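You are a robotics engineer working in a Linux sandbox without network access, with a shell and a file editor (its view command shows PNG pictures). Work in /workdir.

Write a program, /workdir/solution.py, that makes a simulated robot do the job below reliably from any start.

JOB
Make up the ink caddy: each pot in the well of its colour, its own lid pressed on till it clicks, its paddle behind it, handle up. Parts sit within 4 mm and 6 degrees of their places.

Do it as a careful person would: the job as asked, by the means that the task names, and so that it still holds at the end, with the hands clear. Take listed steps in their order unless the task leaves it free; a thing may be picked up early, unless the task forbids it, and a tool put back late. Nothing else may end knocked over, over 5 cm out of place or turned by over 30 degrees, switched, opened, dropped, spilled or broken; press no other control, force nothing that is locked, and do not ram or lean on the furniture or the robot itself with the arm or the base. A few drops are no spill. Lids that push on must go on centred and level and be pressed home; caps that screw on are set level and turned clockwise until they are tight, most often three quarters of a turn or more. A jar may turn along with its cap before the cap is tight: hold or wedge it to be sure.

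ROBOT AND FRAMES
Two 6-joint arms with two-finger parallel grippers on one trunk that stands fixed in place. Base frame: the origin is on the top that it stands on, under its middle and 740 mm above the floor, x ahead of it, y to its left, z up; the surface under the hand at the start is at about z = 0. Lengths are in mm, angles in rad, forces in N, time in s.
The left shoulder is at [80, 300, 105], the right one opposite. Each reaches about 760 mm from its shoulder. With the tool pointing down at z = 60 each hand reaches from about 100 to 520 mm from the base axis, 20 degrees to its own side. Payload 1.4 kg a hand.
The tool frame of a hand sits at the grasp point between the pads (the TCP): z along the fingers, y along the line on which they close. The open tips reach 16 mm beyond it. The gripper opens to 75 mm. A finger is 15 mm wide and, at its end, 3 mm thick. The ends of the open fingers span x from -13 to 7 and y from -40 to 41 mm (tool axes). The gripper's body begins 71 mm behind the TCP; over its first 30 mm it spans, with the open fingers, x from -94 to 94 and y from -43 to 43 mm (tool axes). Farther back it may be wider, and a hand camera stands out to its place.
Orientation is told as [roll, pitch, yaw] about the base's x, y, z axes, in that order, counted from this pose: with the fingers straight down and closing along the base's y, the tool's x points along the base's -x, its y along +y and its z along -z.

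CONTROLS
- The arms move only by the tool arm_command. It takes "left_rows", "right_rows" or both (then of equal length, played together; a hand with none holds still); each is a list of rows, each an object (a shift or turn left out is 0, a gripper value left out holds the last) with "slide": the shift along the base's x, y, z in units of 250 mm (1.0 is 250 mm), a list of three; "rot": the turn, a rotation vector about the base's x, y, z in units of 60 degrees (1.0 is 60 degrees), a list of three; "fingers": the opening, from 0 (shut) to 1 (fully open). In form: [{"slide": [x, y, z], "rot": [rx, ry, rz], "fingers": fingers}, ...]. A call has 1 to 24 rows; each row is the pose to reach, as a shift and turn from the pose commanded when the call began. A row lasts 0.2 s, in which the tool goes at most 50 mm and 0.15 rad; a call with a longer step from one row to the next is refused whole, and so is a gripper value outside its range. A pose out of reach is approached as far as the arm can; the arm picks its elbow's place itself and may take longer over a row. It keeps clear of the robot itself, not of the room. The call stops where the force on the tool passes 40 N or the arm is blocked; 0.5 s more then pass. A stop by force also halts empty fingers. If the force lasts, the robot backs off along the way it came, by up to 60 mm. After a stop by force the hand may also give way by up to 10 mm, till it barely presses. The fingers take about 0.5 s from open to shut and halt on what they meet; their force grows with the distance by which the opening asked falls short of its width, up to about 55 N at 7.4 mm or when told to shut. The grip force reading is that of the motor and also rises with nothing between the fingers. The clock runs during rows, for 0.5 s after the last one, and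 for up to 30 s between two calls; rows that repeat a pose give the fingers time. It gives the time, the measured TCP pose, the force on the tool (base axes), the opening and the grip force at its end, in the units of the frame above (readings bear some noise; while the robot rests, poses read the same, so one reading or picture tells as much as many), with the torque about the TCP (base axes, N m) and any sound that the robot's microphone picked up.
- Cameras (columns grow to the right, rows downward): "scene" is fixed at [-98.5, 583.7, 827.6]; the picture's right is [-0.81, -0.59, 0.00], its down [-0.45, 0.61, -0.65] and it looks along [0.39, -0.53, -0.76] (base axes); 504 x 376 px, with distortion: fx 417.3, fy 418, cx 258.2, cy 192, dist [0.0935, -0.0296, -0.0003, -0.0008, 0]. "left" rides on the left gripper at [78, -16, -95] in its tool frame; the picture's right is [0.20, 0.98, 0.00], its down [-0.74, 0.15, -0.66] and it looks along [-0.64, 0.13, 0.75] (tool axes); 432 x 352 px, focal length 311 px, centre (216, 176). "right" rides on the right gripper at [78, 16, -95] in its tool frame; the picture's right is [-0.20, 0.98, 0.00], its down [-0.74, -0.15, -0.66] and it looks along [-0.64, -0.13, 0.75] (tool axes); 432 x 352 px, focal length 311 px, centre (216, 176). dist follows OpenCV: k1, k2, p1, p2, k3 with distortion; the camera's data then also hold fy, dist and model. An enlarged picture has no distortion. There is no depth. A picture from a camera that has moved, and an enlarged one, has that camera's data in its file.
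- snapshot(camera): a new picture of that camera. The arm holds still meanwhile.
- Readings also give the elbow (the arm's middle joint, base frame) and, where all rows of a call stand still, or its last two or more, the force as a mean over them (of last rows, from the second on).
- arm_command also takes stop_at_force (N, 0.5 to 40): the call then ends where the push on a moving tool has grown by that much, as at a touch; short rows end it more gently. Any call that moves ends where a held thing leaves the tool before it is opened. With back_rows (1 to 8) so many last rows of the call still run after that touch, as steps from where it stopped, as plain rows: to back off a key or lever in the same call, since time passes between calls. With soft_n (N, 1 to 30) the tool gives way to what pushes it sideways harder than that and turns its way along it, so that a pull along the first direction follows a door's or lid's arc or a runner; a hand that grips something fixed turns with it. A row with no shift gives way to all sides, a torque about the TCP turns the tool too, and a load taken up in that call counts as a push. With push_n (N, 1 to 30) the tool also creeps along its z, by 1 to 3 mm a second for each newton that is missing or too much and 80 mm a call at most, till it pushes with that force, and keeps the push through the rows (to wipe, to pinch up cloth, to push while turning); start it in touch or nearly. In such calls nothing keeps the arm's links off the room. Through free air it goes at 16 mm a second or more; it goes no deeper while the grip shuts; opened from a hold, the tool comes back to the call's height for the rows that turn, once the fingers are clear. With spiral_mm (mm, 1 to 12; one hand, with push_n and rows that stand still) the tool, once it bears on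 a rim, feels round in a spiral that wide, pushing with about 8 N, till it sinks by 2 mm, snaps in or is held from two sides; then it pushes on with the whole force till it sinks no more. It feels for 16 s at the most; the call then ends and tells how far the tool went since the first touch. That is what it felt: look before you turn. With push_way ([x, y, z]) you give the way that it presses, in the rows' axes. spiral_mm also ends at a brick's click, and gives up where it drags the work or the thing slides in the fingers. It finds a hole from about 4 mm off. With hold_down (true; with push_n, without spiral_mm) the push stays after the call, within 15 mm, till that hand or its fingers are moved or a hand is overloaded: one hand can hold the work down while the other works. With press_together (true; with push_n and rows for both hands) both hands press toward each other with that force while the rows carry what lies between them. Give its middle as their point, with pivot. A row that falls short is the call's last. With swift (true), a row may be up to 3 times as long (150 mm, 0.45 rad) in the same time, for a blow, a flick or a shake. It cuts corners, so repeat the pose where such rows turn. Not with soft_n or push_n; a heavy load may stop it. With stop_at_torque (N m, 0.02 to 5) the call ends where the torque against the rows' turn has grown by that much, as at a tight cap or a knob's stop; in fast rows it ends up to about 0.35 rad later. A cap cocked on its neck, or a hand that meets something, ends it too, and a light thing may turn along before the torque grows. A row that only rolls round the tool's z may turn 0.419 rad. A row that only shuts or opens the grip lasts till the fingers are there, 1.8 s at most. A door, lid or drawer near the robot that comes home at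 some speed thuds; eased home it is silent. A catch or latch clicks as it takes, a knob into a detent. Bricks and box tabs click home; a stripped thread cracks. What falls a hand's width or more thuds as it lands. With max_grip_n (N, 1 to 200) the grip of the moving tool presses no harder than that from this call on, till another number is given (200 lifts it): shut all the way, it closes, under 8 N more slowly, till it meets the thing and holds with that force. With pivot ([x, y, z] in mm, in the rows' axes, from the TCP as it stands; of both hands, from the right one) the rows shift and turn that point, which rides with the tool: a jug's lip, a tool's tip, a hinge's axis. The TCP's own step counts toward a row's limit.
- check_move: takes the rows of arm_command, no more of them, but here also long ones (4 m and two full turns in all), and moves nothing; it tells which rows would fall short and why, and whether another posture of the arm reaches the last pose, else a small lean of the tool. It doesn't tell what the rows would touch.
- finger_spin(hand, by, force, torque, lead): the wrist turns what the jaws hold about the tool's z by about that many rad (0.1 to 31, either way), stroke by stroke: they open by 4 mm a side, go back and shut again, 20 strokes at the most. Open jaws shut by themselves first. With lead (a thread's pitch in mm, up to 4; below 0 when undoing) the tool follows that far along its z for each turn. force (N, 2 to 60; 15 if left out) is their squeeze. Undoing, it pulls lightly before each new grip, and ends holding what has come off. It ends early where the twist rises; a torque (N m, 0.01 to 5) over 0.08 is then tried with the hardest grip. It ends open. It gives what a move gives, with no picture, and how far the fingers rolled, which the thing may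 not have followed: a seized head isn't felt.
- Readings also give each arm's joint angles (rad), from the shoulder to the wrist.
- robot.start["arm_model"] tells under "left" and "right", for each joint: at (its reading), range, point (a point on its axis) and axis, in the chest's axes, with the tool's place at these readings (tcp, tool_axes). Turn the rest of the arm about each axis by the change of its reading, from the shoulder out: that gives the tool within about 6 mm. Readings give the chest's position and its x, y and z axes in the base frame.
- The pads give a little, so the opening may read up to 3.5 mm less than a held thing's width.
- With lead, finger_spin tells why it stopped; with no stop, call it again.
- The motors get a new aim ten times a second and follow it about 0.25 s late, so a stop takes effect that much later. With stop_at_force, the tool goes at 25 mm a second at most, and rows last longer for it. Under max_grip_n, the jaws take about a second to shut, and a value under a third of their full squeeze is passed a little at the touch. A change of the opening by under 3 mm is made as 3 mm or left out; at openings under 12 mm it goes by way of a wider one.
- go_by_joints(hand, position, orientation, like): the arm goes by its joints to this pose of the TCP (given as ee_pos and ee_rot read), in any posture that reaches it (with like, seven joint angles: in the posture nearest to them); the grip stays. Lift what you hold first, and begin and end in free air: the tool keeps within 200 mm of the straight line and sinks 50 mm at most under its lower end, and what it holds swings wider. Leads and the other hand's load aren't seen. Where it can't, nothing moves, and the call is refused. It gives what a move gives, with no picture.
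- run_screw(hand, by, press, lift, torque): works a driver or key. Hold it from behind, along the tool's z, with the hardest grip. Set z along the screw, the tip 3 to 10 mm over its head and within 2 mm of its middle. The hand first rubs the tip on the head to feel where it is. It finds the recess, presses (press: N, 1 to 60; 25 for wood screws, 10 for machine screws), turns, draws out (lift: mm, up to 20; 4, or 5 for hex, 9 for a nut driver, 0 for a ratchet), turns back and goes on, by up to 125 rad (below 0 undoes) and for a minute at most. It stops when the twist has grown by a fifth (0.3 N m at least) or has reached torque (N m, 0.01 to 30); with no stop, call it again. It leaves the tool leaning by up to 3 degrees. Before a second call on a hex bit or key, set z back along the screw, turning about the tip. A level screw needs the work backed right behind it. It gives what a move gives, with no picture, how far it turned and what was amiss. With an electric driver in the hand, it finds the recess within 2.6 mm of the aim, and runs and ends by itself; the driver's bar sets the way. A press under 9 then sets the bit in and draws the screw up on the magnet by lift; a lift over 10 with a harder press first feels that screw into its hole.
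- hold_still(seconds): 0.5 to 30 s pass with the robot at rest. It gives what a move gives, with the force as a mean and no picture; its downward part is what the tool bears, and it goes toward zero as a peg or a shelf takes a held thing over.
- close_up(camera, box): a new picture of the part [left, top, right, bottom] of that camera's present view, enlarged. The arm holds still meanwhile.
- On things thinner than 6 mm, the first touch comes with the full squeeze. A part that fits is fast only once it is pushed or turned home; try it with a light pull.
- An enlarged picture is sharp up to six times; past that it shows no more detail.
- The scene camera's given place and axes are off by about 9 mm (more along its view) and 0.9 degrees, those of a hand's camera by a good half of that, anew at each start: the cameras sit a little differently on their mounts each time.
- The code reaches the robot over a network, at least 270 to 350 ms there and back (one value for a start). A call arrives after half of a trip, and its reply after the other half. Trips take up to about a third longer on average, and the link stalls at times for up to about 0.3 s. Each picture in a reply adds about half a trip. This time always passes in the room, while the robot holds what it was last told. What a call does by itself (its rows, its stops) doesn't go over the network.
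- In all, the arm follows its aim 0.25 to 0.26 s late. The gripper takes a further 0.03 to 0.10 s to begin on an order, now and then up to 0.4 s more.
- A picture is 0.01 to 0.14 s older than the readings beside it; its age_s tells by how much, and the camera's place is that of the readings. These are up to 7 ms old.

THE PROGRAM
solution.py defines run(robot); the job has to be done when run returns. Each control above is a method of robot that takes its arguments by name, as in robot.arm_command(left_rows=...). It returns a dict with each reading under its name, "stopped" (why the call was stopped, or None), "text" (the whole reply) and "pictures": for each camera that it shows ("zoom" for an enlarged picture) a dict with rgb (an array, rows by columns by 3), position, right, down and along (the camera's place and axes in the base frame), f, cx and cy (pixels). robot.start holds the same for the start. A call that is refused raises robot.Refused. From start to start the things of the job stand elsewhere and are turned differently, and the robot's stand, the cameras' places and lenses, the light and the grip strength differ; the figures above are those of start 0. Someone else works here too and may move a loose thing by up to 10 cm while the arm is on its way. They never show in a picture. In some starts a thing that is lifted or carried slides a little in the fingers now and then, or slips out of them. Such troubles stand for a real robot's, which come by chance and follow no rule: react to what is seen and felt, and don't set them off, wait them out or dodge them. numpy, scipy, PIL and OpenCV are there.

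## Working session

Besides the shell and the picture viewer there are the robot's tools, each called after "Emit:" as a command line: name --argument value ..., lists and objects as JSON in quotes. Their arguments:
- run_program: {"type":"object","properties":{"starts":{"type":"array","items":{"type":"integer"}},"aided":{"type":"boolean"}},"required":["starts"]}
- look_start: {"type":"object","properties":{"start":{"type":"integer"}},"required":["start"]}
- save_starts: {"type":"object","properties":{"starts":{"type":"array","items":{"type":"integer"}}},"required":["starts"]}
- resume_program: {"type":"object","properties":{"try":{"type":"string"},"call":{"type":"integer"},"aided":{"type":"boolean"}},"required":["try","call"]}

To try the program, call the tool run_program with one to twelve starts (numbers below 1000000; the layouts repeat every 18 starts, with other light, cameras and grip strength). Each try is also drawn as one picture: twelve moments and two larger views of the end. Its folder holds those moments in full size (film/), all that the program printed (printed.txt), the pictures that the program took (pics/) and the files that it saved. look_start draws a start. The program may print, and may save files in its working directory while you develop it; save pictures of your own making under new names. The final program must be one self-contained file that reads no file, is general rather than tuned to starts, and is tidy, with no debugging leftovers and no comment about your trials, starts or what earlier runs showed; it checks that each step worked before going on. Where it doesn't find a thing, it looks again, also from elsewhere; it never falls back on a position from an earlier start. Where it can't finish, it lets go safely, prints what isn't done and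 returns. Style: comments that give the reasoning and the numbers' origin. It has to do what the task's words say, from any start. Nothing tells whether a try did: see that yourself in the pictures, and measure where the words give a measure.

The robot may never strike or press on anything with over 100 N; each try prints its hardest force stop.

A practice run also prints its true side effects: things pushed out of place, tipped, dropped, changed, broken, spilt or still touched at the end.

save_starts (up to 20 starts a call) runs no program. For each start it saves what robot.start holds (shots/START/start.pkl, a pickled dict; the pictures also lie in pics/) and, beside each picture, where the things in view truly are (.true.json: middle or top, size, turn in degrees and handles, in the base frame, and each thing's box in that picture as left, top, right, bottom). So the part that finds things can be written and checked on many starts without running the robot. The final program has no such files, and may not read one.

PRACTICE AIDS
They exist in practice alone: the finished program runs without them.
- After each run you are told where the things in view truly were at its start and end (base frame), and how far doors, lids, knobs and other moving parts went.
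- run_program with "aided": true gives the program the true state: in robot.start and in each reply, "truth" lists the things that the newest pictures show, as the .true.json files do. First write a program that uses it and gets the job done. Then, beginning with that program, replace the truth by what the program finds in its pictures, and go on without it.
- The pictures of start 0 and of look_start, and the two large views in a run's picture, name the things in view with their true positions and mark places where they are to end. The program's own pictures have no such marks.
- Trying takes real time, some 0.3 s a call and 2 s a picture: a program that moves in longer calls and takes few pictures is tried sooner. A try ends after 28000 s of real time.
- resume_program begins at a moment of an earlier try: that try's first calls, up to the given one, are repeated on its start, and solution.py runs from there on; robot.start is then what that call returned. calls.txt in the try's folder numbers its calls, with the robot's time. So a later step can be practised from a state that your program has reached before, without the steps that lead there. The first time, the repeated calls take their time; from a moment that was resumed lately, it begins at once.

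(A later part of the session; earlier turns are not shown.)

```bash
cd /workdir && wc -l src/*.py && cat src/a_geom.py src/b_things.py
```

```text
   98 src/a_geom.py
  307 src/b_things.py
  156 src/c_view.py
  308 src/d_arm.py
  333 src/e_cell.py
  425 src/f_job.py
 1627 total
import collections
import copy
import itertools

import cv2
import numpy as np
from scipy.ndimage import gaussian_filter1d, maximum_filter
from scipy.optimize import least_squares
from scipy.spatial.transform import Rotation

inv, norm, rad = np.linalg.inv, np.linalg.norm, np.radians
UP = np.array([0.0, 0.0, 1.0])


class Trouble(Exception):
    """A step has not worked."""


class Slip(Trouble):
    """A load has left the fingers."""


# ---------------------------------------------------------------- poses (4 x 4 matrices, mm)

def frame(place=(0, 0, 0), turn=(0, 0, 0)):
    """The pose at a place, turned by a rotation vector."""
    pose = np.eye(4)
    pose[:3, :3] = cv2.Rodrigues(np.array(turn, float))[0]
    pose[:3, 3] = place
    return pose


def from_axes(place, axes):
    """The pose at a place whose x, y and z axes are the given (rounded) rows."""
    return frame(place, Rotation.from_matrix(np.array(axes, float).T).as_rotvec())


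def upright(place, yaw=0.0):
    return frame(place, (0, 0, yaw))


def tool_pose(place, heading, lean):
    """The tool pointing down, then leaning its tips toward a heading; its camera trails."""
    return upright(place, heading) @ frame(turn=(0, np.pi - lean, 0))


def shifted(pose, shift):
    return frame(shift) @ pose


def apply(pose, points):
    return np.asarray(points, float) @ pose[:3, :3].T + pose[:3, 3]


def turn_of(pose):
    return Rotation.from_matrix(pose[:3, :3]).as_rotvec()


def yaw_of(pose):
    """The turn about the vertical, told by the y axis, which stays level in tool and things."""
    return np.arctan2(-pose[0, 1], pose[1, 1])


def tilt_of(pose):
    return np.arccos(np.clip(pose[2, 2], -1, 1))


def lean_of(tool):
    return np.arctan2(tool[:3, 2] @ level(yaw_of(tool)), -tool[2, 2])


def bearing(vector):
    return np.arctan2(vector[1], vector[0])


def level(angle):
    """The level unit vectors at these bearings."""
    return np.stack([np.cos(angle), np.sin(angle), np.zeros_like(angle)], axis=-1)


def wrap(angle, period=2 * np.pi):
    return (angle + period / 2) % period - period / 2


def ramp(value, low, high):
    return np.clip((value - low) / (high - low), 0, 1)


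def partway(start, goal, share):
    shift, turn = goal[:3, 3] - start[:3, 3], turn_of(goal @ inv(start))
    return frame(start[:3, 3] + share * shift, share * turn) @ shifted(start, -start[:3, 3])


def between(start, goal, step):
    """Poses on the straight way after start up to goal, `step` mm or step / 300 rad apart."""
    length = max(norm(goal[:3, 3] - start[:3, 3]), 300 * norm(turn_of(goal @ inv(start))))
    count = int(length / step) + 1
    return [partway(start, goal, k / count) for k in range(1, count + 1)]


# ---------------------------------------------------------------- colours

COLOURS = ("blue", "yellow", "red", "white", "black")   # as the caddy's labels run
# How the paints look to the hand cameras, as red, green and blue from 0 to 1.
TINT = {"blue": (0.10, 0.22, 0.60), "yellow": (0.78, 0.58, 0.09), "red": (0.62, 0.12, 0.12),
        "white": (0.66, 0.65, 0.61), "black": (0.09, 0.09, 0.09), "wood": (0.45, 0.28, 0.14)}
# What is left of a colour where its brightness can't be relied on.
HUE = dict(zip(COLOURS, ("blue", "yellow", "red", "grey", "grey")))
ANY, DARKER = np.zeros(3), -np.ones(3) / np.sqrt(3)


def contrast(inner, outer):
    """The way in which the colour changes across an edge from one paint into another."""
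    inner, outer = np.array(TINT[inner]), np.array(TINT[outer])
    change = (inner - outer) / (inner + outer + 0.1)
    return change / (norm(change) + 1e-9)


def likeness(rgb, colour, usual):
    """How like a colour each pixel is, from 0 to 1; `usual` is the picture's middling brightness.

    Log ratios of the channels hardly change with shade. Wood has 0.35 to 0.7 of red over blue,
    white and black paint under 0.3; the ramps leave room for a camera's colour cast.
    """
    red, green, blue = np.log(rgb + 0.03).transpose(2, 0, 1)
    brightness = green - np.log(usual + 0.03)
    if colour == "blue":
        return ramp(blue - red, 0.15, 0.45) * ramp(blue - green, 0.1, 0.3)
    if colour == "red":
        return ramp(red - green, 0.4, 0.7) * ramp(green - blue, 0.5, 0.3)
    if colour == "yellow":
        return ramp(green - blue, 0.65, 0.9) * ramp(red - green, 0.55, 0.4)
    if colour in ("black", "deep black"):
        # Black paint lies about 1 under the usual brightness, and wood in the hand's shadow 0.5.
        limit = -0.4 if colour == "black" else -0.65
        return ramp(np.abs(red - blue), 0.65, 0.45) * ramp(brightness, limit, limit - 0.25)
    if colour == "white":
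        return ramp(np.abs(red - blue), 0.42, 0.3) * ramp(brightness, -0.5, -0.2)
    return ramp(np.abs(red - blue), 0.52, 0.38)   # any grey


# ---------------------------------------------------------------- edges
# Edges are four arrays with a row for each sample: its point, the direction along the edge, the
# direction into the thing, and the contrast to expect on going in.

def join(parts):
    return [np.vstack(column) for column in zip(*parts)]


def only(edges, kept):
    return [column[kept] for column in edges]


def line(start, end, inward, count, change=ANY):
    start, way = np.array(start, float), np.subtract(end, start)
    points = start + np.outer((np.arange(count) + 0.5) / count, way)
    return [points] + [np.tile(v, (count, 1)) for v in (way / norm(way), inward, change)]


def hoop(radius, centre, keep=None, change=ANY, inward=None):
    """A level circle; `keep` picks samples by their outward directions."""
    out = level(np.arange(48) * np.pi / 24)
    out = out[keep(out)] if keep else out
    return [centre + radius * out, np.cross(UP, out), -out if inward is None else 0 * out + inward,
            np.tile(change, (len(out), 1))]


def lathe(profile, eye):
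    """The outline of a convex turned body whose profile, (radius, height), runs upward."""
    def faces_eye(out, low, high):
        return (high[1] - low[1]) * (out @ eye - low[0]) > (high[0] - low[0]) * (eye[2] - low[1])

    parts = []
    for below, corner, above in zip(profile, profile[1:], profile[2:]):
        parts.append(hoop(corner[0], corner[1] * UP,
                          lambda out: faces_eye(out, below, corner) != faces_eye(out, corner, above)))
    for low, high in zip(profile, profile[1:]):
        if low[0] == high[0] < norm(eye[:2]):
            for out in level(bearing(eye) + np.arccos(low[0] / norm(eye[:2])) * np.array([-1, 1])):
                parts.append(line(low[0] * out + low[1] * UP, low[0] * out + high[1] * UP, -out,
                                  int((high[1] - low[1]) / 4)))
    return join(parts)


def block(half, low, high, rounding, eye):
    """The outline of an upright box with rounded edges."""
    middle, core = (low + high) / 2 * UP, np.array([*half, (high - low) / 2]) - rounding
    parts = []
    for axis, along in enumerate(np.eye(3)):
        for signs in itertools.product((-1, 1), repeat=2):
            corner = np.insert(signs, axis, 0) * core
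            sight = eye - middle - corner
            if np.count_nonzero(sight * corner > 0) == 1:
                out = np.cross(along, sight)
                out *= np.sign(out @ corner) / norm(out)
                centre, reach = middle + corner + rounding * out, 0.9 * core[axis] * along
                parts.append(line(centre - reach, centre + reach, -out, int(3.2 * core[axis] ** 0.5)))
    return join(parts)


def ring(radius, height, degrees=range(0, 360, 45)):
    return radius * level(rad(degrees)) + height * UP


# ---------------------------------------------------------------- the things of the job
# All sizes are in mm and were measured on enlarged pictures of the parts.

BOARD = 9.0     # the height of the boards on which the parts lie
POCKET = 29.0   # how deep a paddle stands in its holder on the board


class Thing:
    """A thing whose frame sits in the middle of its foot. It rides on its carrier, if it has one.

    `solids` are its bulk: upright boxes as (middle y, half x, half y, corner radius, low, high).
    `probes` are groups of points that should show a colour (True) or not; x points at the camera.
    `floor` is the height at which it stands, `sunk` how much of it a well, holder or slot hides.
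    The fingers take it across its `width` with their `tips` so high over its foot. `proof` is how
    well edges and colours must fit to tell it from all else: the plainer its shape, the better.
    `slant` is the tilt (rad) with which it still goes into its place.
    """

    turns = False   # whether its turn about its axis can be seen
    height = 0.0

    def __init__(self, colour):
        self.colour, self.carrier, self.local, self.floor, self.sunk = colour, None, None, BOARD, -1.0

    def __str__(self):
        return f"{self.colour} {type(self).__name__.lower()}"

    @property
    def pose(self):
        return self.carrier.pose @ self.local if self.carrier else self.local

    def put(self, pose, carrier=None):
        self.carrier, self.local = carrier, inv(carrier.pose) @ pose if carrier else pose

    def edges(self, eye):
        edges = self.outline(eye)
        return only(edges, edges[0][:, 2] > self.sunk)

    def bodies(self, swell=0.0, storeys=2):
        """Points round each solid, in the thing's frame."""
        out = level(np.arange(0.5, 16) * np.pi / 8)
        return [np.vstack([np.sign(out) * (x - corner, y - corner, 0) + (corner + swell) * out
                           + (0, middle, z) for z in np.linspace(low - swell, high + swell, storeys)])
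                for middle, x, y, corner, low, high in self.solids]

    def distance(self, points):
        """How far each point is from the thing; below 0 inside of it."""
        local, least = apply(inv(self.pose), points), np.inf
        for middle, x, y, corner, low, high in self.solids:
            out = np.abs(local - (0, middle, (low + high) / 2)) - (x, y, (high - low) / 2)
            out = np.c_[norm(np.maximum(out[:, :2] + corner, 0), axis=1) - corner, out[:, 2]]
            least = np.minimum(least, norm(np.maximum(out, 0), axis=1) + np.minimum(out.max(1), 0))
        return least


class Pot(Thing):
    solids = ((0, 22.5, 22.5, 22.5, 0, 40), (0, 20.5, 20.5, 20.5, 40, 52))
    width, height, tips, proof, slant = 45.0, 52.0, 25.0, 0.35, 0.03

    def outline(self, eye):
        def near(out):
            return out @ eye > 22.5 + 0.25 * norm(eye[:2])

        body = lathe(((0, 0), (20.7, 0), (22.5, 1.8), (22.5, 39)), eye)
        neck = lathe(((20.5, 41), (20.5, 50.2), (18.7, 52), (0, 52)), eye)
        ink = contrast(self.colour, "white")
        parts = [body, neck]
        # The ink lies a little under the rim, which hides its near edge, and from the side all of it.
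        if eye[2] - 52 > 0.55 * norm(eye[:2]):
            parts += [hoop(17.6, 52 * UP, lambda out: out @ eye > 17, ink),
                      hoop(17.6, 50.7 * UP, lambda out: out @ eye <= 17, ink)]
        if self.colour != "white":
            parts += [hoop(22.5, 21 * UP, near, ink, UP), hoop(22.5, 38.4 * UP, near, ink, -UP)]
        return join(parts)

    def probes(self):
        front, flanks = (-45, -15, 15, 45), (-95, 95)
        around = np.vstack([ring(29, 12, flanks), ring(29, 34, flanks), ring(28, 52, (150, 210))])
        return [(ring(12, 51), self.colour, True),
                (np.vstack([ring(22.5, 15, front), ring(20.5, 47, front)]), "white", True),
                (around, self.colour, False)]


class Toppled(Thing):
    """A pot that lies on its side after a fall, with its mouth toward x."""

    solids = ((0, 26, 22.5, 2, 0, 45),)
    width, height, tips, proof, turns = 45.0, 45.0, 13.0, 0.25, True
    POT = frame((-26, 0, 22.5), (0, np.pi / 2, 0))   # the frame of the pot itself

    def __str__(self):
        return f"toppled {self.colour} pot"

    def outline(self, eye):
        points, along, inward, change = Pot(self.colour).outline(apply(inv(self.POT), eye))
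        return [apply(self.POT, points), along @ self.POT[:3, :3].T, inward @ self.POT[:3, :3].T, change]

    def probes(self):
        def bands(*heights):
            return apply(self.POT, np.vstack([ring(22, z, (130, 160, 200, 230)) for z in heights]))

        flanks = np.array(list(itertools.product((-15, 0, 15), (-36, 36), [22.5])))
        return [(bands(8, 16), "white", True), (bands(44, 48), "white", True),
                (bands(24, 36), self.colour, True), (flanks, "white", False)]


class Lid(Thing):
    solids = ((0, 25, 25, 25, 0, 14),)
    width, height, tips, proof, slant = 50.0, 14.0, 3.0, 0.6, 0.012

    def outline(self, eye):
        return lathe(((0, 0), (25, 0), (25, 12.6), (23.6, 14), (0, 14)), eye)

    def probes(self):
        return [(np.vstack([ring(8, 14), ring(20, 14)]), self.colour, True),
                (ring(31, 14, (90, 120, 150, 180, 210, 240, 270)), self.colour, False),
                (ring(31, 0, (-75, -45, -15, 15, 45, 75)), self.colour, False)]


class Paddle(Thing):
    """Its blade is the lower half, and wide along y. The handle's bulk allows for its leaning."""

    solids = ((0, 2, 10, 0.1, 0, 50), (0, 9, 6.8, 2.8, 50, 100))
    width, height, tips, proof, slant, turns = 13.6, 100.0, 56.0, 0.5, 0.04, True

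    def outline(self, eye):
        paint = contrast(self.colour, "wood")
        blade, handle = block((2, 10), 0, 50, 0, eye), block((5, 6.8), 51, 100, 2.8, eye)
        blade[3] = blade[3] + paint
        # Where blade and handle meet, only the ends of the blade's shoulder stand out.
        _, y, z = blade[0].T
        bare = np.where(z < 50, (z > self.sunk + 3) | (self.sunk < 0), np.abs(y) > 7.3)
        if self.sunk < 0:
            # In the hand the fingers flank the handle. Its top alone tells how the paddle has
            # swung, so that edge counts fourfold.
            top = (handle[0][:, 2] > 97) & (np.abs(handle[1][:, 1]) > 0.9)
            return join([only(blade, bare)] + [only(handle, top)] * 4)
        # The near lip of its holder or slot cuts across the blade.
        lip = np.array([3 * np.sign(eye[0]), 0, self.sunk + 0.1])
        return join([only(blade, bare), only(handle, handle[0][:, 2] > 54),
                     line(lip - (0, 8, 0), lip + (0, 8, 0), UP, 8, paint)])

    def probes(self):
        return [(np.vstack([ring(2, z, (-60, 60)) for z in (38, 46, 58, 66)]), self.colour, True),
                (np.vstack([ring(2, z, (-60, 60)) for z in (74, 82, 90, 96)]), self.colour, True),
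                (np.vstack([ring(16, z, (-90, 90)) for z in (45, 60, 75, 90)]), self.colour, False),
                (ring(8, 108, (140, 180, 220)), self.colour, False)]


class Caddy(Thing):
    """Its x runs along the wells from blue to black, its y from the labels to the slotted rail."""

    solids = ((0, 165, 63, 0.1, 0, 34), (51, 165, 12, 0.1, 34, 50))
    turns = True
    PITCH, DECK, RAIL, WELL_Y, SLOT_Y, LABEL_Y = 64.0, 34.0, 50.0, -15.0, 49.0, -51.85
    WELL, SLOT = 20.0, 36.0   # their depths

    def __init__(self, parts):
        super().__init__(None)
        self.parts, self.floor = parts, 0.0

    def __str__(self):
        return "caddy"

    def station(self, colour):
        return self.PITCH * (COLOURS.index(colour) - 2)

    def cargo(self):
        """By colour, the pot or lid that is uppermost in a well, with its place on the caddy."""
        return {part.colour: (part, (inv(self.pose) @ part.pose)[:3, 3]) for part in self.parts
                if part.carrier is self and not part.turns or isinstance(part.carrier, Pot)}

    def outline(self, eye):
        x_way, y_way = np.eye(3)[:2]
        toward = np.sign(eye[1] - self.SLOT_Y)
        parts = [line((-165, -63, 34), (165, -63, 34), y_way, 30)]
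        parts += [line((x, -63, 34), (x, 25, 34), -x * x_way / 165, 10) for x in (-165, 165)]
        parts += [line((-165, y, 50), (165, y, 50), y_way, 30) for y in (39, 63)]
        for colour in COLOURS:
            x, paint = self.station(colour), contrast(colour, "wood")
            parts.append(hoop(23.25, (x, self.WELL_Y, self.DECK), change=DARKER))
            for side in (-1, 1):
                y, end = self.LABEL_Y + 7.15 * side, x + 20.1 * side
                parts += [line((x - 18, y, 34.3), (x + 18, y, 34.3), -side * y_way, 10, paint),
                          line((end, -58, 34.3), (end, -46, 34.3), -side * x_way, 4, paint)]
                # A slot's mouth is chamfered: the dark begins at its top on the near side, and
                # at the chamfer's foot on the far side and at the ends.
                y, z = (3.75, 50) if side == toward else (3.0, 48.1)
                y, end = self.SLOT_Y + side * y, x + 11.1 * side
                parts += [line((x - 10, y, z), (x + 10, y, z), -side * y_way, 8, DARKER),
                          line((end, 48 - toward, 48.1), (end, 50 - toward, 48.1), -side * x_way, 3,
                               DARKER)]
        return join(parts)

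    def probes(self):
        """Each well's colour shows on its label, or on the pot or lid, which may hide the label."""
        spots = np.array([(x, self.LABEL_Y + y, self.DECK) for x in (-13, 0, 13) for y in (-2, 2)])
        probes = {colour: (spots + (self.station(colour), 0, 0), HUE[colour], True) for colour in COLOURS}
        for colour, (part, place) in self.cargo().items():
            probes[colour] = (part.probes()[0][0] + place, colour, True)
        return list(probes.values())
```

```bash
cd /workdir && cat src/d_arm.py
```

```text
# ---------------------------------------------------------------- the arms

JOINTS = [0, 1, 3, 4, 5, 6]   # the third of the seven readings belongs to no joint
# By how many rad each joint trails its command while it slides, as measured on the arm.
LAG = np.array([0.005, 0.013, 0.011, 0.006, 0.007, 0.008])
# A joint at rest sticks until its command is about twice that far off, so small steps don't take.
# Swung back by this much and brought in afresh, the tool lands within about half a millimetre.
SWING = np.array([0.012, -0.03, 0.0, 0.0, 0.022, 0.02])
# The hand's weight bends the joints unseen, by so many rad for each mm of its lever about them.
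SAG = rad([0, 0.22, 0.58, 1.23, 0.34, 0]) / 200
# Slices of a finger as its camera sees it, from the tip back: tool z, least and greatest tool x,
# thickness, and by how much its inner face stands back from the pad's.
FINGER = np.array([(16, -6, 7, 3, 0), (-12, -26, 8, 7, 0.7), (-47, -55, 9, 17, 2), (-71, -94, 10, 24, 3.5)])
FULL_OPENING = 75.0


def hand_points(opening):
    """Points under the gripper's body and all over the fingers, in the tool's frame.

    A finger is a wedge whose base, 68 mm behind its tip, stands out as far ahead as the body does.
    """
    points = list(itertools.product((-94, -80, -65, 34, 54, 74, 94), (-43, -28, -14, 0, 14, 28, 43), [-71]))
    for z in (16, 10, 3, -5, -14, -23, -32, -41, -50, -60, -71):
        low, high, thickness = (np.interp(-z, (-16, 50), ends) for ends in ((-7, -97), (7, 13), (3, 18)))
        points += [(x, side * (opening / 2 + y), z) for side in (-1, 1) for y in (0, thickness)
                   for x in np.linspace(low, high, 2 + int((high - low) / 12))]
    return np.array(points, float)


def hand_bodies(opening):
    """Convex pieces that cover what the hand's camera sees of the hand, with 1.5 mm to spare."""
    bodies = [np.array(list(itertools.product((-94, 15), (-62, 62), (-69, -100))), float)]
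    for side, slices in itertools.product((-1, 1), zip(FINGER, FINGER[1:])):
        bodies.append(np.array([(x, side * (opening / 2 + y), z + 1.5) for z, low, high, thick, inner in slices
                                for x in (low - 1.5, high + 1) for y in (inner - 0.6, thick + 1.5)]))
    return bodies


def finger_edges(opening):
    """The sharp outer edges of both pads: their ends and their slanting sides."""
    parts = []
    for side in (-1, 1):
        y, inward = side * opening / 2, (0, side, 0)
        parts += [line((7, y + 0.8 * side, 16), (7, y + 2.2 * side, 16), -UP, 3, DARKER),
                  line((4, y, 16), (-4, y, 16), inward, 6, DARKER),
                  line((-7.1, y, 14), (-31.8, y, -20), inward, 12, DARKER)]
    return join(parts)


class Arm:
    """An arm with its camera. A posture is six joint readings.

    `pose` is where the tool truly is. Calibration finds what that takes: the `offsets` of the
    readings and the `stance` of the whole arm, and with them `mount`, the camera's pose on the
    tool. `aim` is the posture last asked for, `command` the pose that the robot is believed to
    hold as its command, and `way` the sense in which each joint last moved.
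    """

    def __init__(self, robot, side):
        self.robot, self.side, self.load, self.clicked = robot, side, None, False
        model, chest = robot.start["arm_model"][side], np.array(robot.start["chest position"])
        self.rest, self.limits, self.pivots, self.axes = (
            np.array(model[key], float)[JOINTS] for key in ("at", "range", "point", "axis"))
        self.pivots += chest
        self.axes /= norm(self.axes, axis=1, keepdims=True)
        self.rest_pose = from_axes(model["tcp"] + chest, model["tool_axes"])
        self.foot, self.outward = self.pivots[0] * (1, 1, 0), np.sign(self.pivots[0, 1])
        self.offsets, self.way, self.opening = np.zeros(6), np.zeros(6), FULL_OPENING
        self.posture, self.stance = self.rest, np.eye(4)
        self.read(robot.start)
        self.aim, self.command = self.posture, self.forward(self.posture)
        picture = robot.start["pictures"][side]
        self.mount = inv(self.command) @ from_axes(
            picture["position"], [picture[axis] for axis in ("right", "down", "along")])

    def chain(self, angles):
        """The tool's pose at these joint angles, and how it moves with each joint."""
        turn, shift, pivots, axes = np.eye(3), np.zeros(3), [], []
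        for pivot, axis, angle in zip(self.pivots, self.axes, angles - self.rest):
            pivots.append(turn @ pivot + shift)
            axes.append(turn @ axis)
            turn = turn @ cv2.Rodrigues(axis * angle)[0]
            shift = pivots[-1] - turn @ pivot
        pose = frame(shift)
        pose[:3, :3] = turn
        pose = pose @ self.rest_pose
        return pose, np.vstack([np.cross(axes, pose[:3, 3] - pivots).T, np.transpose(axes)])

    def forward(self, angles):
        return self.chain(angles)[0]

    def sag(self, angles):
        """What the joints give under the hand, whose weight sits 100 mm behind the TCP."""
        pose, slope = self.chain(angles)
        return -SAG * (slope[2] + np.cross(slope[3:].T, -100 * pose[:3, 2])[:, 2])

    def true_pose(self, posture):
        angles = posture + self.offsets
        return self.stance @ self.forward(angles + self.sag(angles))

    def inverse(self, pose, angles):
        """The joint angles for a pose by Newton's method from a guess; None if there are none."""
        for _ in range(25):
            now, slope = self.chain(angles)
            miss = np.r_[pose[:3, 3] - now[:3, 3], cv2.Rodrigues(pose[:3, :3] @ now[:3, :3].T)[0][:, 0]]
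            if norm(miss[:3]) < 0.01 and norm(miss[3:]) < 1e-4:
                return angles
            step = np.linalg.lstsq(slope, miss, rcond=None)[0]
            angles = np.clip(angles + step / max(1, np.abs(step).max() / 0.5), *self.limits.T)
        return None

    def solve(self, pose, near=None, spare=0.04):
        """The posture that truly gives a pose, with `spare` rad left to each joint, or None."""
        if near is None:
            near = self.rest - bearing(pose[:3, 3] - self.base) * np.array([1, 0, 0, 0, 0, 0])
        angles = self.inverse(inv(self.stance) @ pose, near + self.offsets)
        if angles is None:
            return None
        posture = angles - self.sag(angles) - self.offsets
        return posture if self.leeway(posture) >= spare else None

    def leeway(self, posture):
        """How far a posture stays from the arm's limits, in rad or in units of 300 mm."""
        # The robot keeps the wrist 110 mm from the arm's own foot, and a low camera up to 95 mm.
        # The hand has to stay 70 mm from the mast that stands at the origin.
        pose = self.forward(posture)
        camera, wrist = apply(pose, [(78, 0, -95), (0, 0, -100)]) - self.foot
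        hand = apply(pose, list(itertools.product((-95, 0, 95), (-43, 0, 43), [-70])))
        gap = min(norm(wrist[:2]) - 110, norm(camera[:2]) - np.interp(camera[2], (125, 215), (95, 0)),
                  norm(hand[:, :2], axis=1).min() - 70)
        # Under 0.6 rad the elbow is nearly straight, and the arm is hard to steer.
        return min(*(posture - self.limits[:, 0]), *(self.limits[:, 1] - posture), posture[2] - 0.6, gap / 300)

    def leaning(self, pose):
        """The pose with the tool leaning by as much more as it takes to reach it, or None."""
        for more in rad(np.arange(0, 1 if self.load else 31, 5)):
            if self.solve(pose @ frame(turn=(0, -more, 0))) is not None:
                return pose @ frame(turn=(0, -more, 0))
        return None

    def heading_to(self, place):
        return bearing(place - self.base)

    def reach(self, pose):
        return norm((pose[:3, 3] - self.base)[:2])

    @property
    def base(self):
        return apply(self.stance, self.foot)

    @property
    def aimed_pose(self):
        return self.true_pose(self.aim)

    def read(self, reply):
        """Takes a reply's readings. The tool's pose is told more finely than the joints."""
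        turn = Rotation.from_euler("xyz", reply[f"{self.side}_ee_rot"]).as_rotvec()
        pose = frame(reply[f"{self.side}_ee_pos"], turn) @ frame(turn=(0, np.pi, 0))
        angles = np.array(reply[f"{self.side}_joint angles"])[JOINTS]
        finer = self.inverse(pose, angles)
        self.posture = angles if finer is None else finer
        self.pose = self.true_pose(self.posture)
        self.width = reply[f"{self.side}_gripper_width"]

    def send(self, commands, **options):
        """Plays commanded poses, a row each, and gives the last reply."""
        for first in range(0, len(commands), 24):
            part = commands[first:first + 24]
            rows = [{"slide": ((pose[:3, 3] - self.command[:3, 3]) / 250).tolist(),
                     "rot": (turn_of(pose @ inv(self.command)) / rad(60)).tolist(),
                     "fingers": self.opening / FULL_OPENING} for pose in part]
            reply = self.robot.arm_command(**{f"{self.side}_rows": rows}, **options)
            self.read(reply)
            self.command = part[-1]
            self.clicked |= any(word in str(reply.get("heard")) for word in ("snap", "click"))
            if reply["stopped"]:
                # The robot has chosen its own command, near to where the tool is.
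                self.way = np.zeros(6)
                self.resync()
                break
        if self.load and self.width < self.load.width - 7:
            thing, self.load = self.load, None
            thing.put(upright((*thing.pose[:2, 3], thing.floor), yaw_of(thing.pose)))
            raise Slip(f"the {thing} has slipped out of the {self.side} hand")
        return reply

    def resync(self):
        self.aim, self.command = self.posture, self.forward(self.posture + LAG * self.way)

    def play(self, postures, **options):
        """Goes through postures, commanding each joint ahead by what it will trail."""
        commands = [self.command]
        for posture in postures:
            self.way = np.where(np.abs(posture - self.aim) > 5e-4, np.sign(posture - self.aim), self.way)
            self.aim = posture
            ahead = np.clip(posture + LAG * self.way, *(self.limits + (0.005, -0.005)).T)
            # A row may be 50 mm and 0.15 rad long.
            commands += between(commands[-1], self.forward(ahead), 44)
        return self.send(commands[1:], **options)

    def postures(self, poses, spare=0.0):
        """The postures along a way of poses, or None if one is out of reach."""
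        chain = [self.aim]
        for pose in poses:
            chain.append(self.solve(pose, chain[-1], spare))
            if chain[-1] is None:
                return None
        return chain[1:]

    def glide(self, corners, step, **options):
        """Goes straight from pose to pose by `step` mm a row."""
        legs = zip([self.aimed_pose] + corners, corners)
        postures = self.postures([pose for leg in legs for pose in between(*leg, step) + [leg[1]]], -0.1)
        if postures is None:
            raise Trouble(f"the {self.side} arm can't reach {corners[-1][:3, 3].round()}")
        return self.play(postures, **options)

    def move(self, corners, step=22.0, allowed=7.0):
        """Glides through free air, and makes up for it if the tool ends well off its goal."""
        for allowed in (allowed, allowed, 2 * allowed):
            if self.glide(corners, step)["stopped"]:
                break
            if norm(self.pose[:3, 3] - corners[-1][:3, 3]) < allowed:
                return
            self.resync()
            corners = corners[-1:]
        raise Trouble(f"the {self.side} hand was held up on its way to {corners[-1][:3, 3].round()}")

    def settle(self, goal, point, tolerance):
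        """Brings a point (tool frame) to its place at the goal pose, from 12 mm above.

        The joints then stand as they do in a steady descent, which can follow without a jerk.
        """
        posture, above = self.solve(goal, self.aim, -0.1), self.solve(shifted(goal, 12 * UP), self.aim, -0.1)
        if posture is None or above is None:
            raise Trouble(f"the {self.side} arm can't reach {goal[:3, 3].round()}")
        swing = np.where(SWING, SWING, above - posture)
        for _ in range(5):
            self.play([posture + share * swing for share in (1, 1, 0.75, 0.5, 0.3, 0.15, 0, 0)])
            miss = apply(self.pose, point) - apply(goal, point)
            # A large miss is an error of the believed command; half of a small one is chance.
            trust = 1.0 if norm(miss) > 2.5 else 0.5
            self.command = self.forward(posture + LAG * self.way + trust * (self.posture - posture))
            if norm(miss * (1, 1, 0.3)) < tolerance:
                break

    def grip(self, opening, squeeze=200):
        self.opening = opening
        return self.send([self.command] * 3, max_grip_n=squeeze)

    def picture(self, points=None):
        """A new picture; with points, enlarged round them up to three times."""
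        if points is None:
            return self.robot.snapshot(camera=self.side)["pictures"][self.side]
        whole = View(self.robot.start["pictures"][self.side], self.pose @ self.mount)
        size, pixels = np.array(whole.open.shape[::-1]), whole.pixels(points)
        half = size / 2 * np.clip((np.ptp(pixels, axis=0) / size).max(), 1 / 3, 1)
        middle = np.clip((pixels.min(0) + pixels.max(0)) / 2, half, size - half)
        box = np.r_[middle - half, middle + half].round().astype(int).tolist()
        return self.robot.close_up(camera=self.side, box=box)["pictures"]["zoom"]

    def view(self, picture, pose=None):
        """The picture as a view from the tool's pose, without the pixels of the hand itself."""
        pose = self.pose if pose is None else pose
        return View(picture, pose @ self.mount).screened(
            [apply(pose, body) for body in hand_bodies(self.width)])

    def find_fingers(self, pictures):
        """Corrects the camera's place on the tool by where its pictures show the open pads."""
        edges = finger_edges(self.width)
        sources = [Source(View(picture, self.mount), lambda eye: edges) for picture in pictures]
        fits = [Fit(sources, frame(guess), [8, 8, 8] + [0.005] * 3)
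                for guess in itertools.product((-7, 0, 7), repeat=3)]
        best = max(fits, key=lambda fit: fit.count)
        if best.share < 0.6:
            raise Trouble(f"the {self.side} camera doesn't show its fingers clearly")
        self.mount = shifted(self.mount, -best.pose[:3, 3])

    def calibrate(self, sightings, caddy, mount):
        """Finds the errors of the arm and of the given mount that let all sightings agree.

        A sighting is a posture, the caddy's pose as the camera saw it, and that pose's doubt.
        Gives the caddy's pose and each sighting's miss, in standard deviations.
        """
        def adopt(x):
            # The first joint's offset can't be told from the caddy's place, so it stays 0. The
            # shoulder and the elbow always read about 0.4 degrees high.
            self.offsets = np.r_[0, x[:2] - 0.007, x[2:5]]
            self.mount, self.stance = frame(turn=x[5:8]) @ mount, frame(x[8] * UP)
            self.pose = self.true_pose(self.posture)
            return upright((*(caddy[:2, 3] + x[9:11]), 0), yaw_of(caddy) + x[11])

        def misses(x):
            back = inv(adopt(x))
            gaps = [back @ self.true_pose(posture) @ self.mount @ seen for posture, seen, _ in sightings]
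            return np.array([white @ np.r_[gap[:3, 3], turn_of(gap)]
                             for gap, white in zip(gaps, whiteners)])

        # The play of the joints leaves about 0.7 mm and 0.2 degrees unexplained.
        noise = np.diag(np.square([0.7] * 3 + [0.0035] * 3))
        whiteners = [inv(np.linalg.cholesky(doubt + noise)) for _, _, doubt in sightings]
        spread = np.array([0.005] * 2 + [0.05] * 3 + [0.01] * 3 + [2, 100, 100, 1])
        found = least_squares(lambda x: np.r_[misses(x).ravel(), x / spread], np.zeros(12),
                              x_scale=spread, loss="soft_l1", f_scale=2).x
        rest = np.sqrt(np.mean(misses(found) ** 2, axis=1))
        return adopt(found), rest
```

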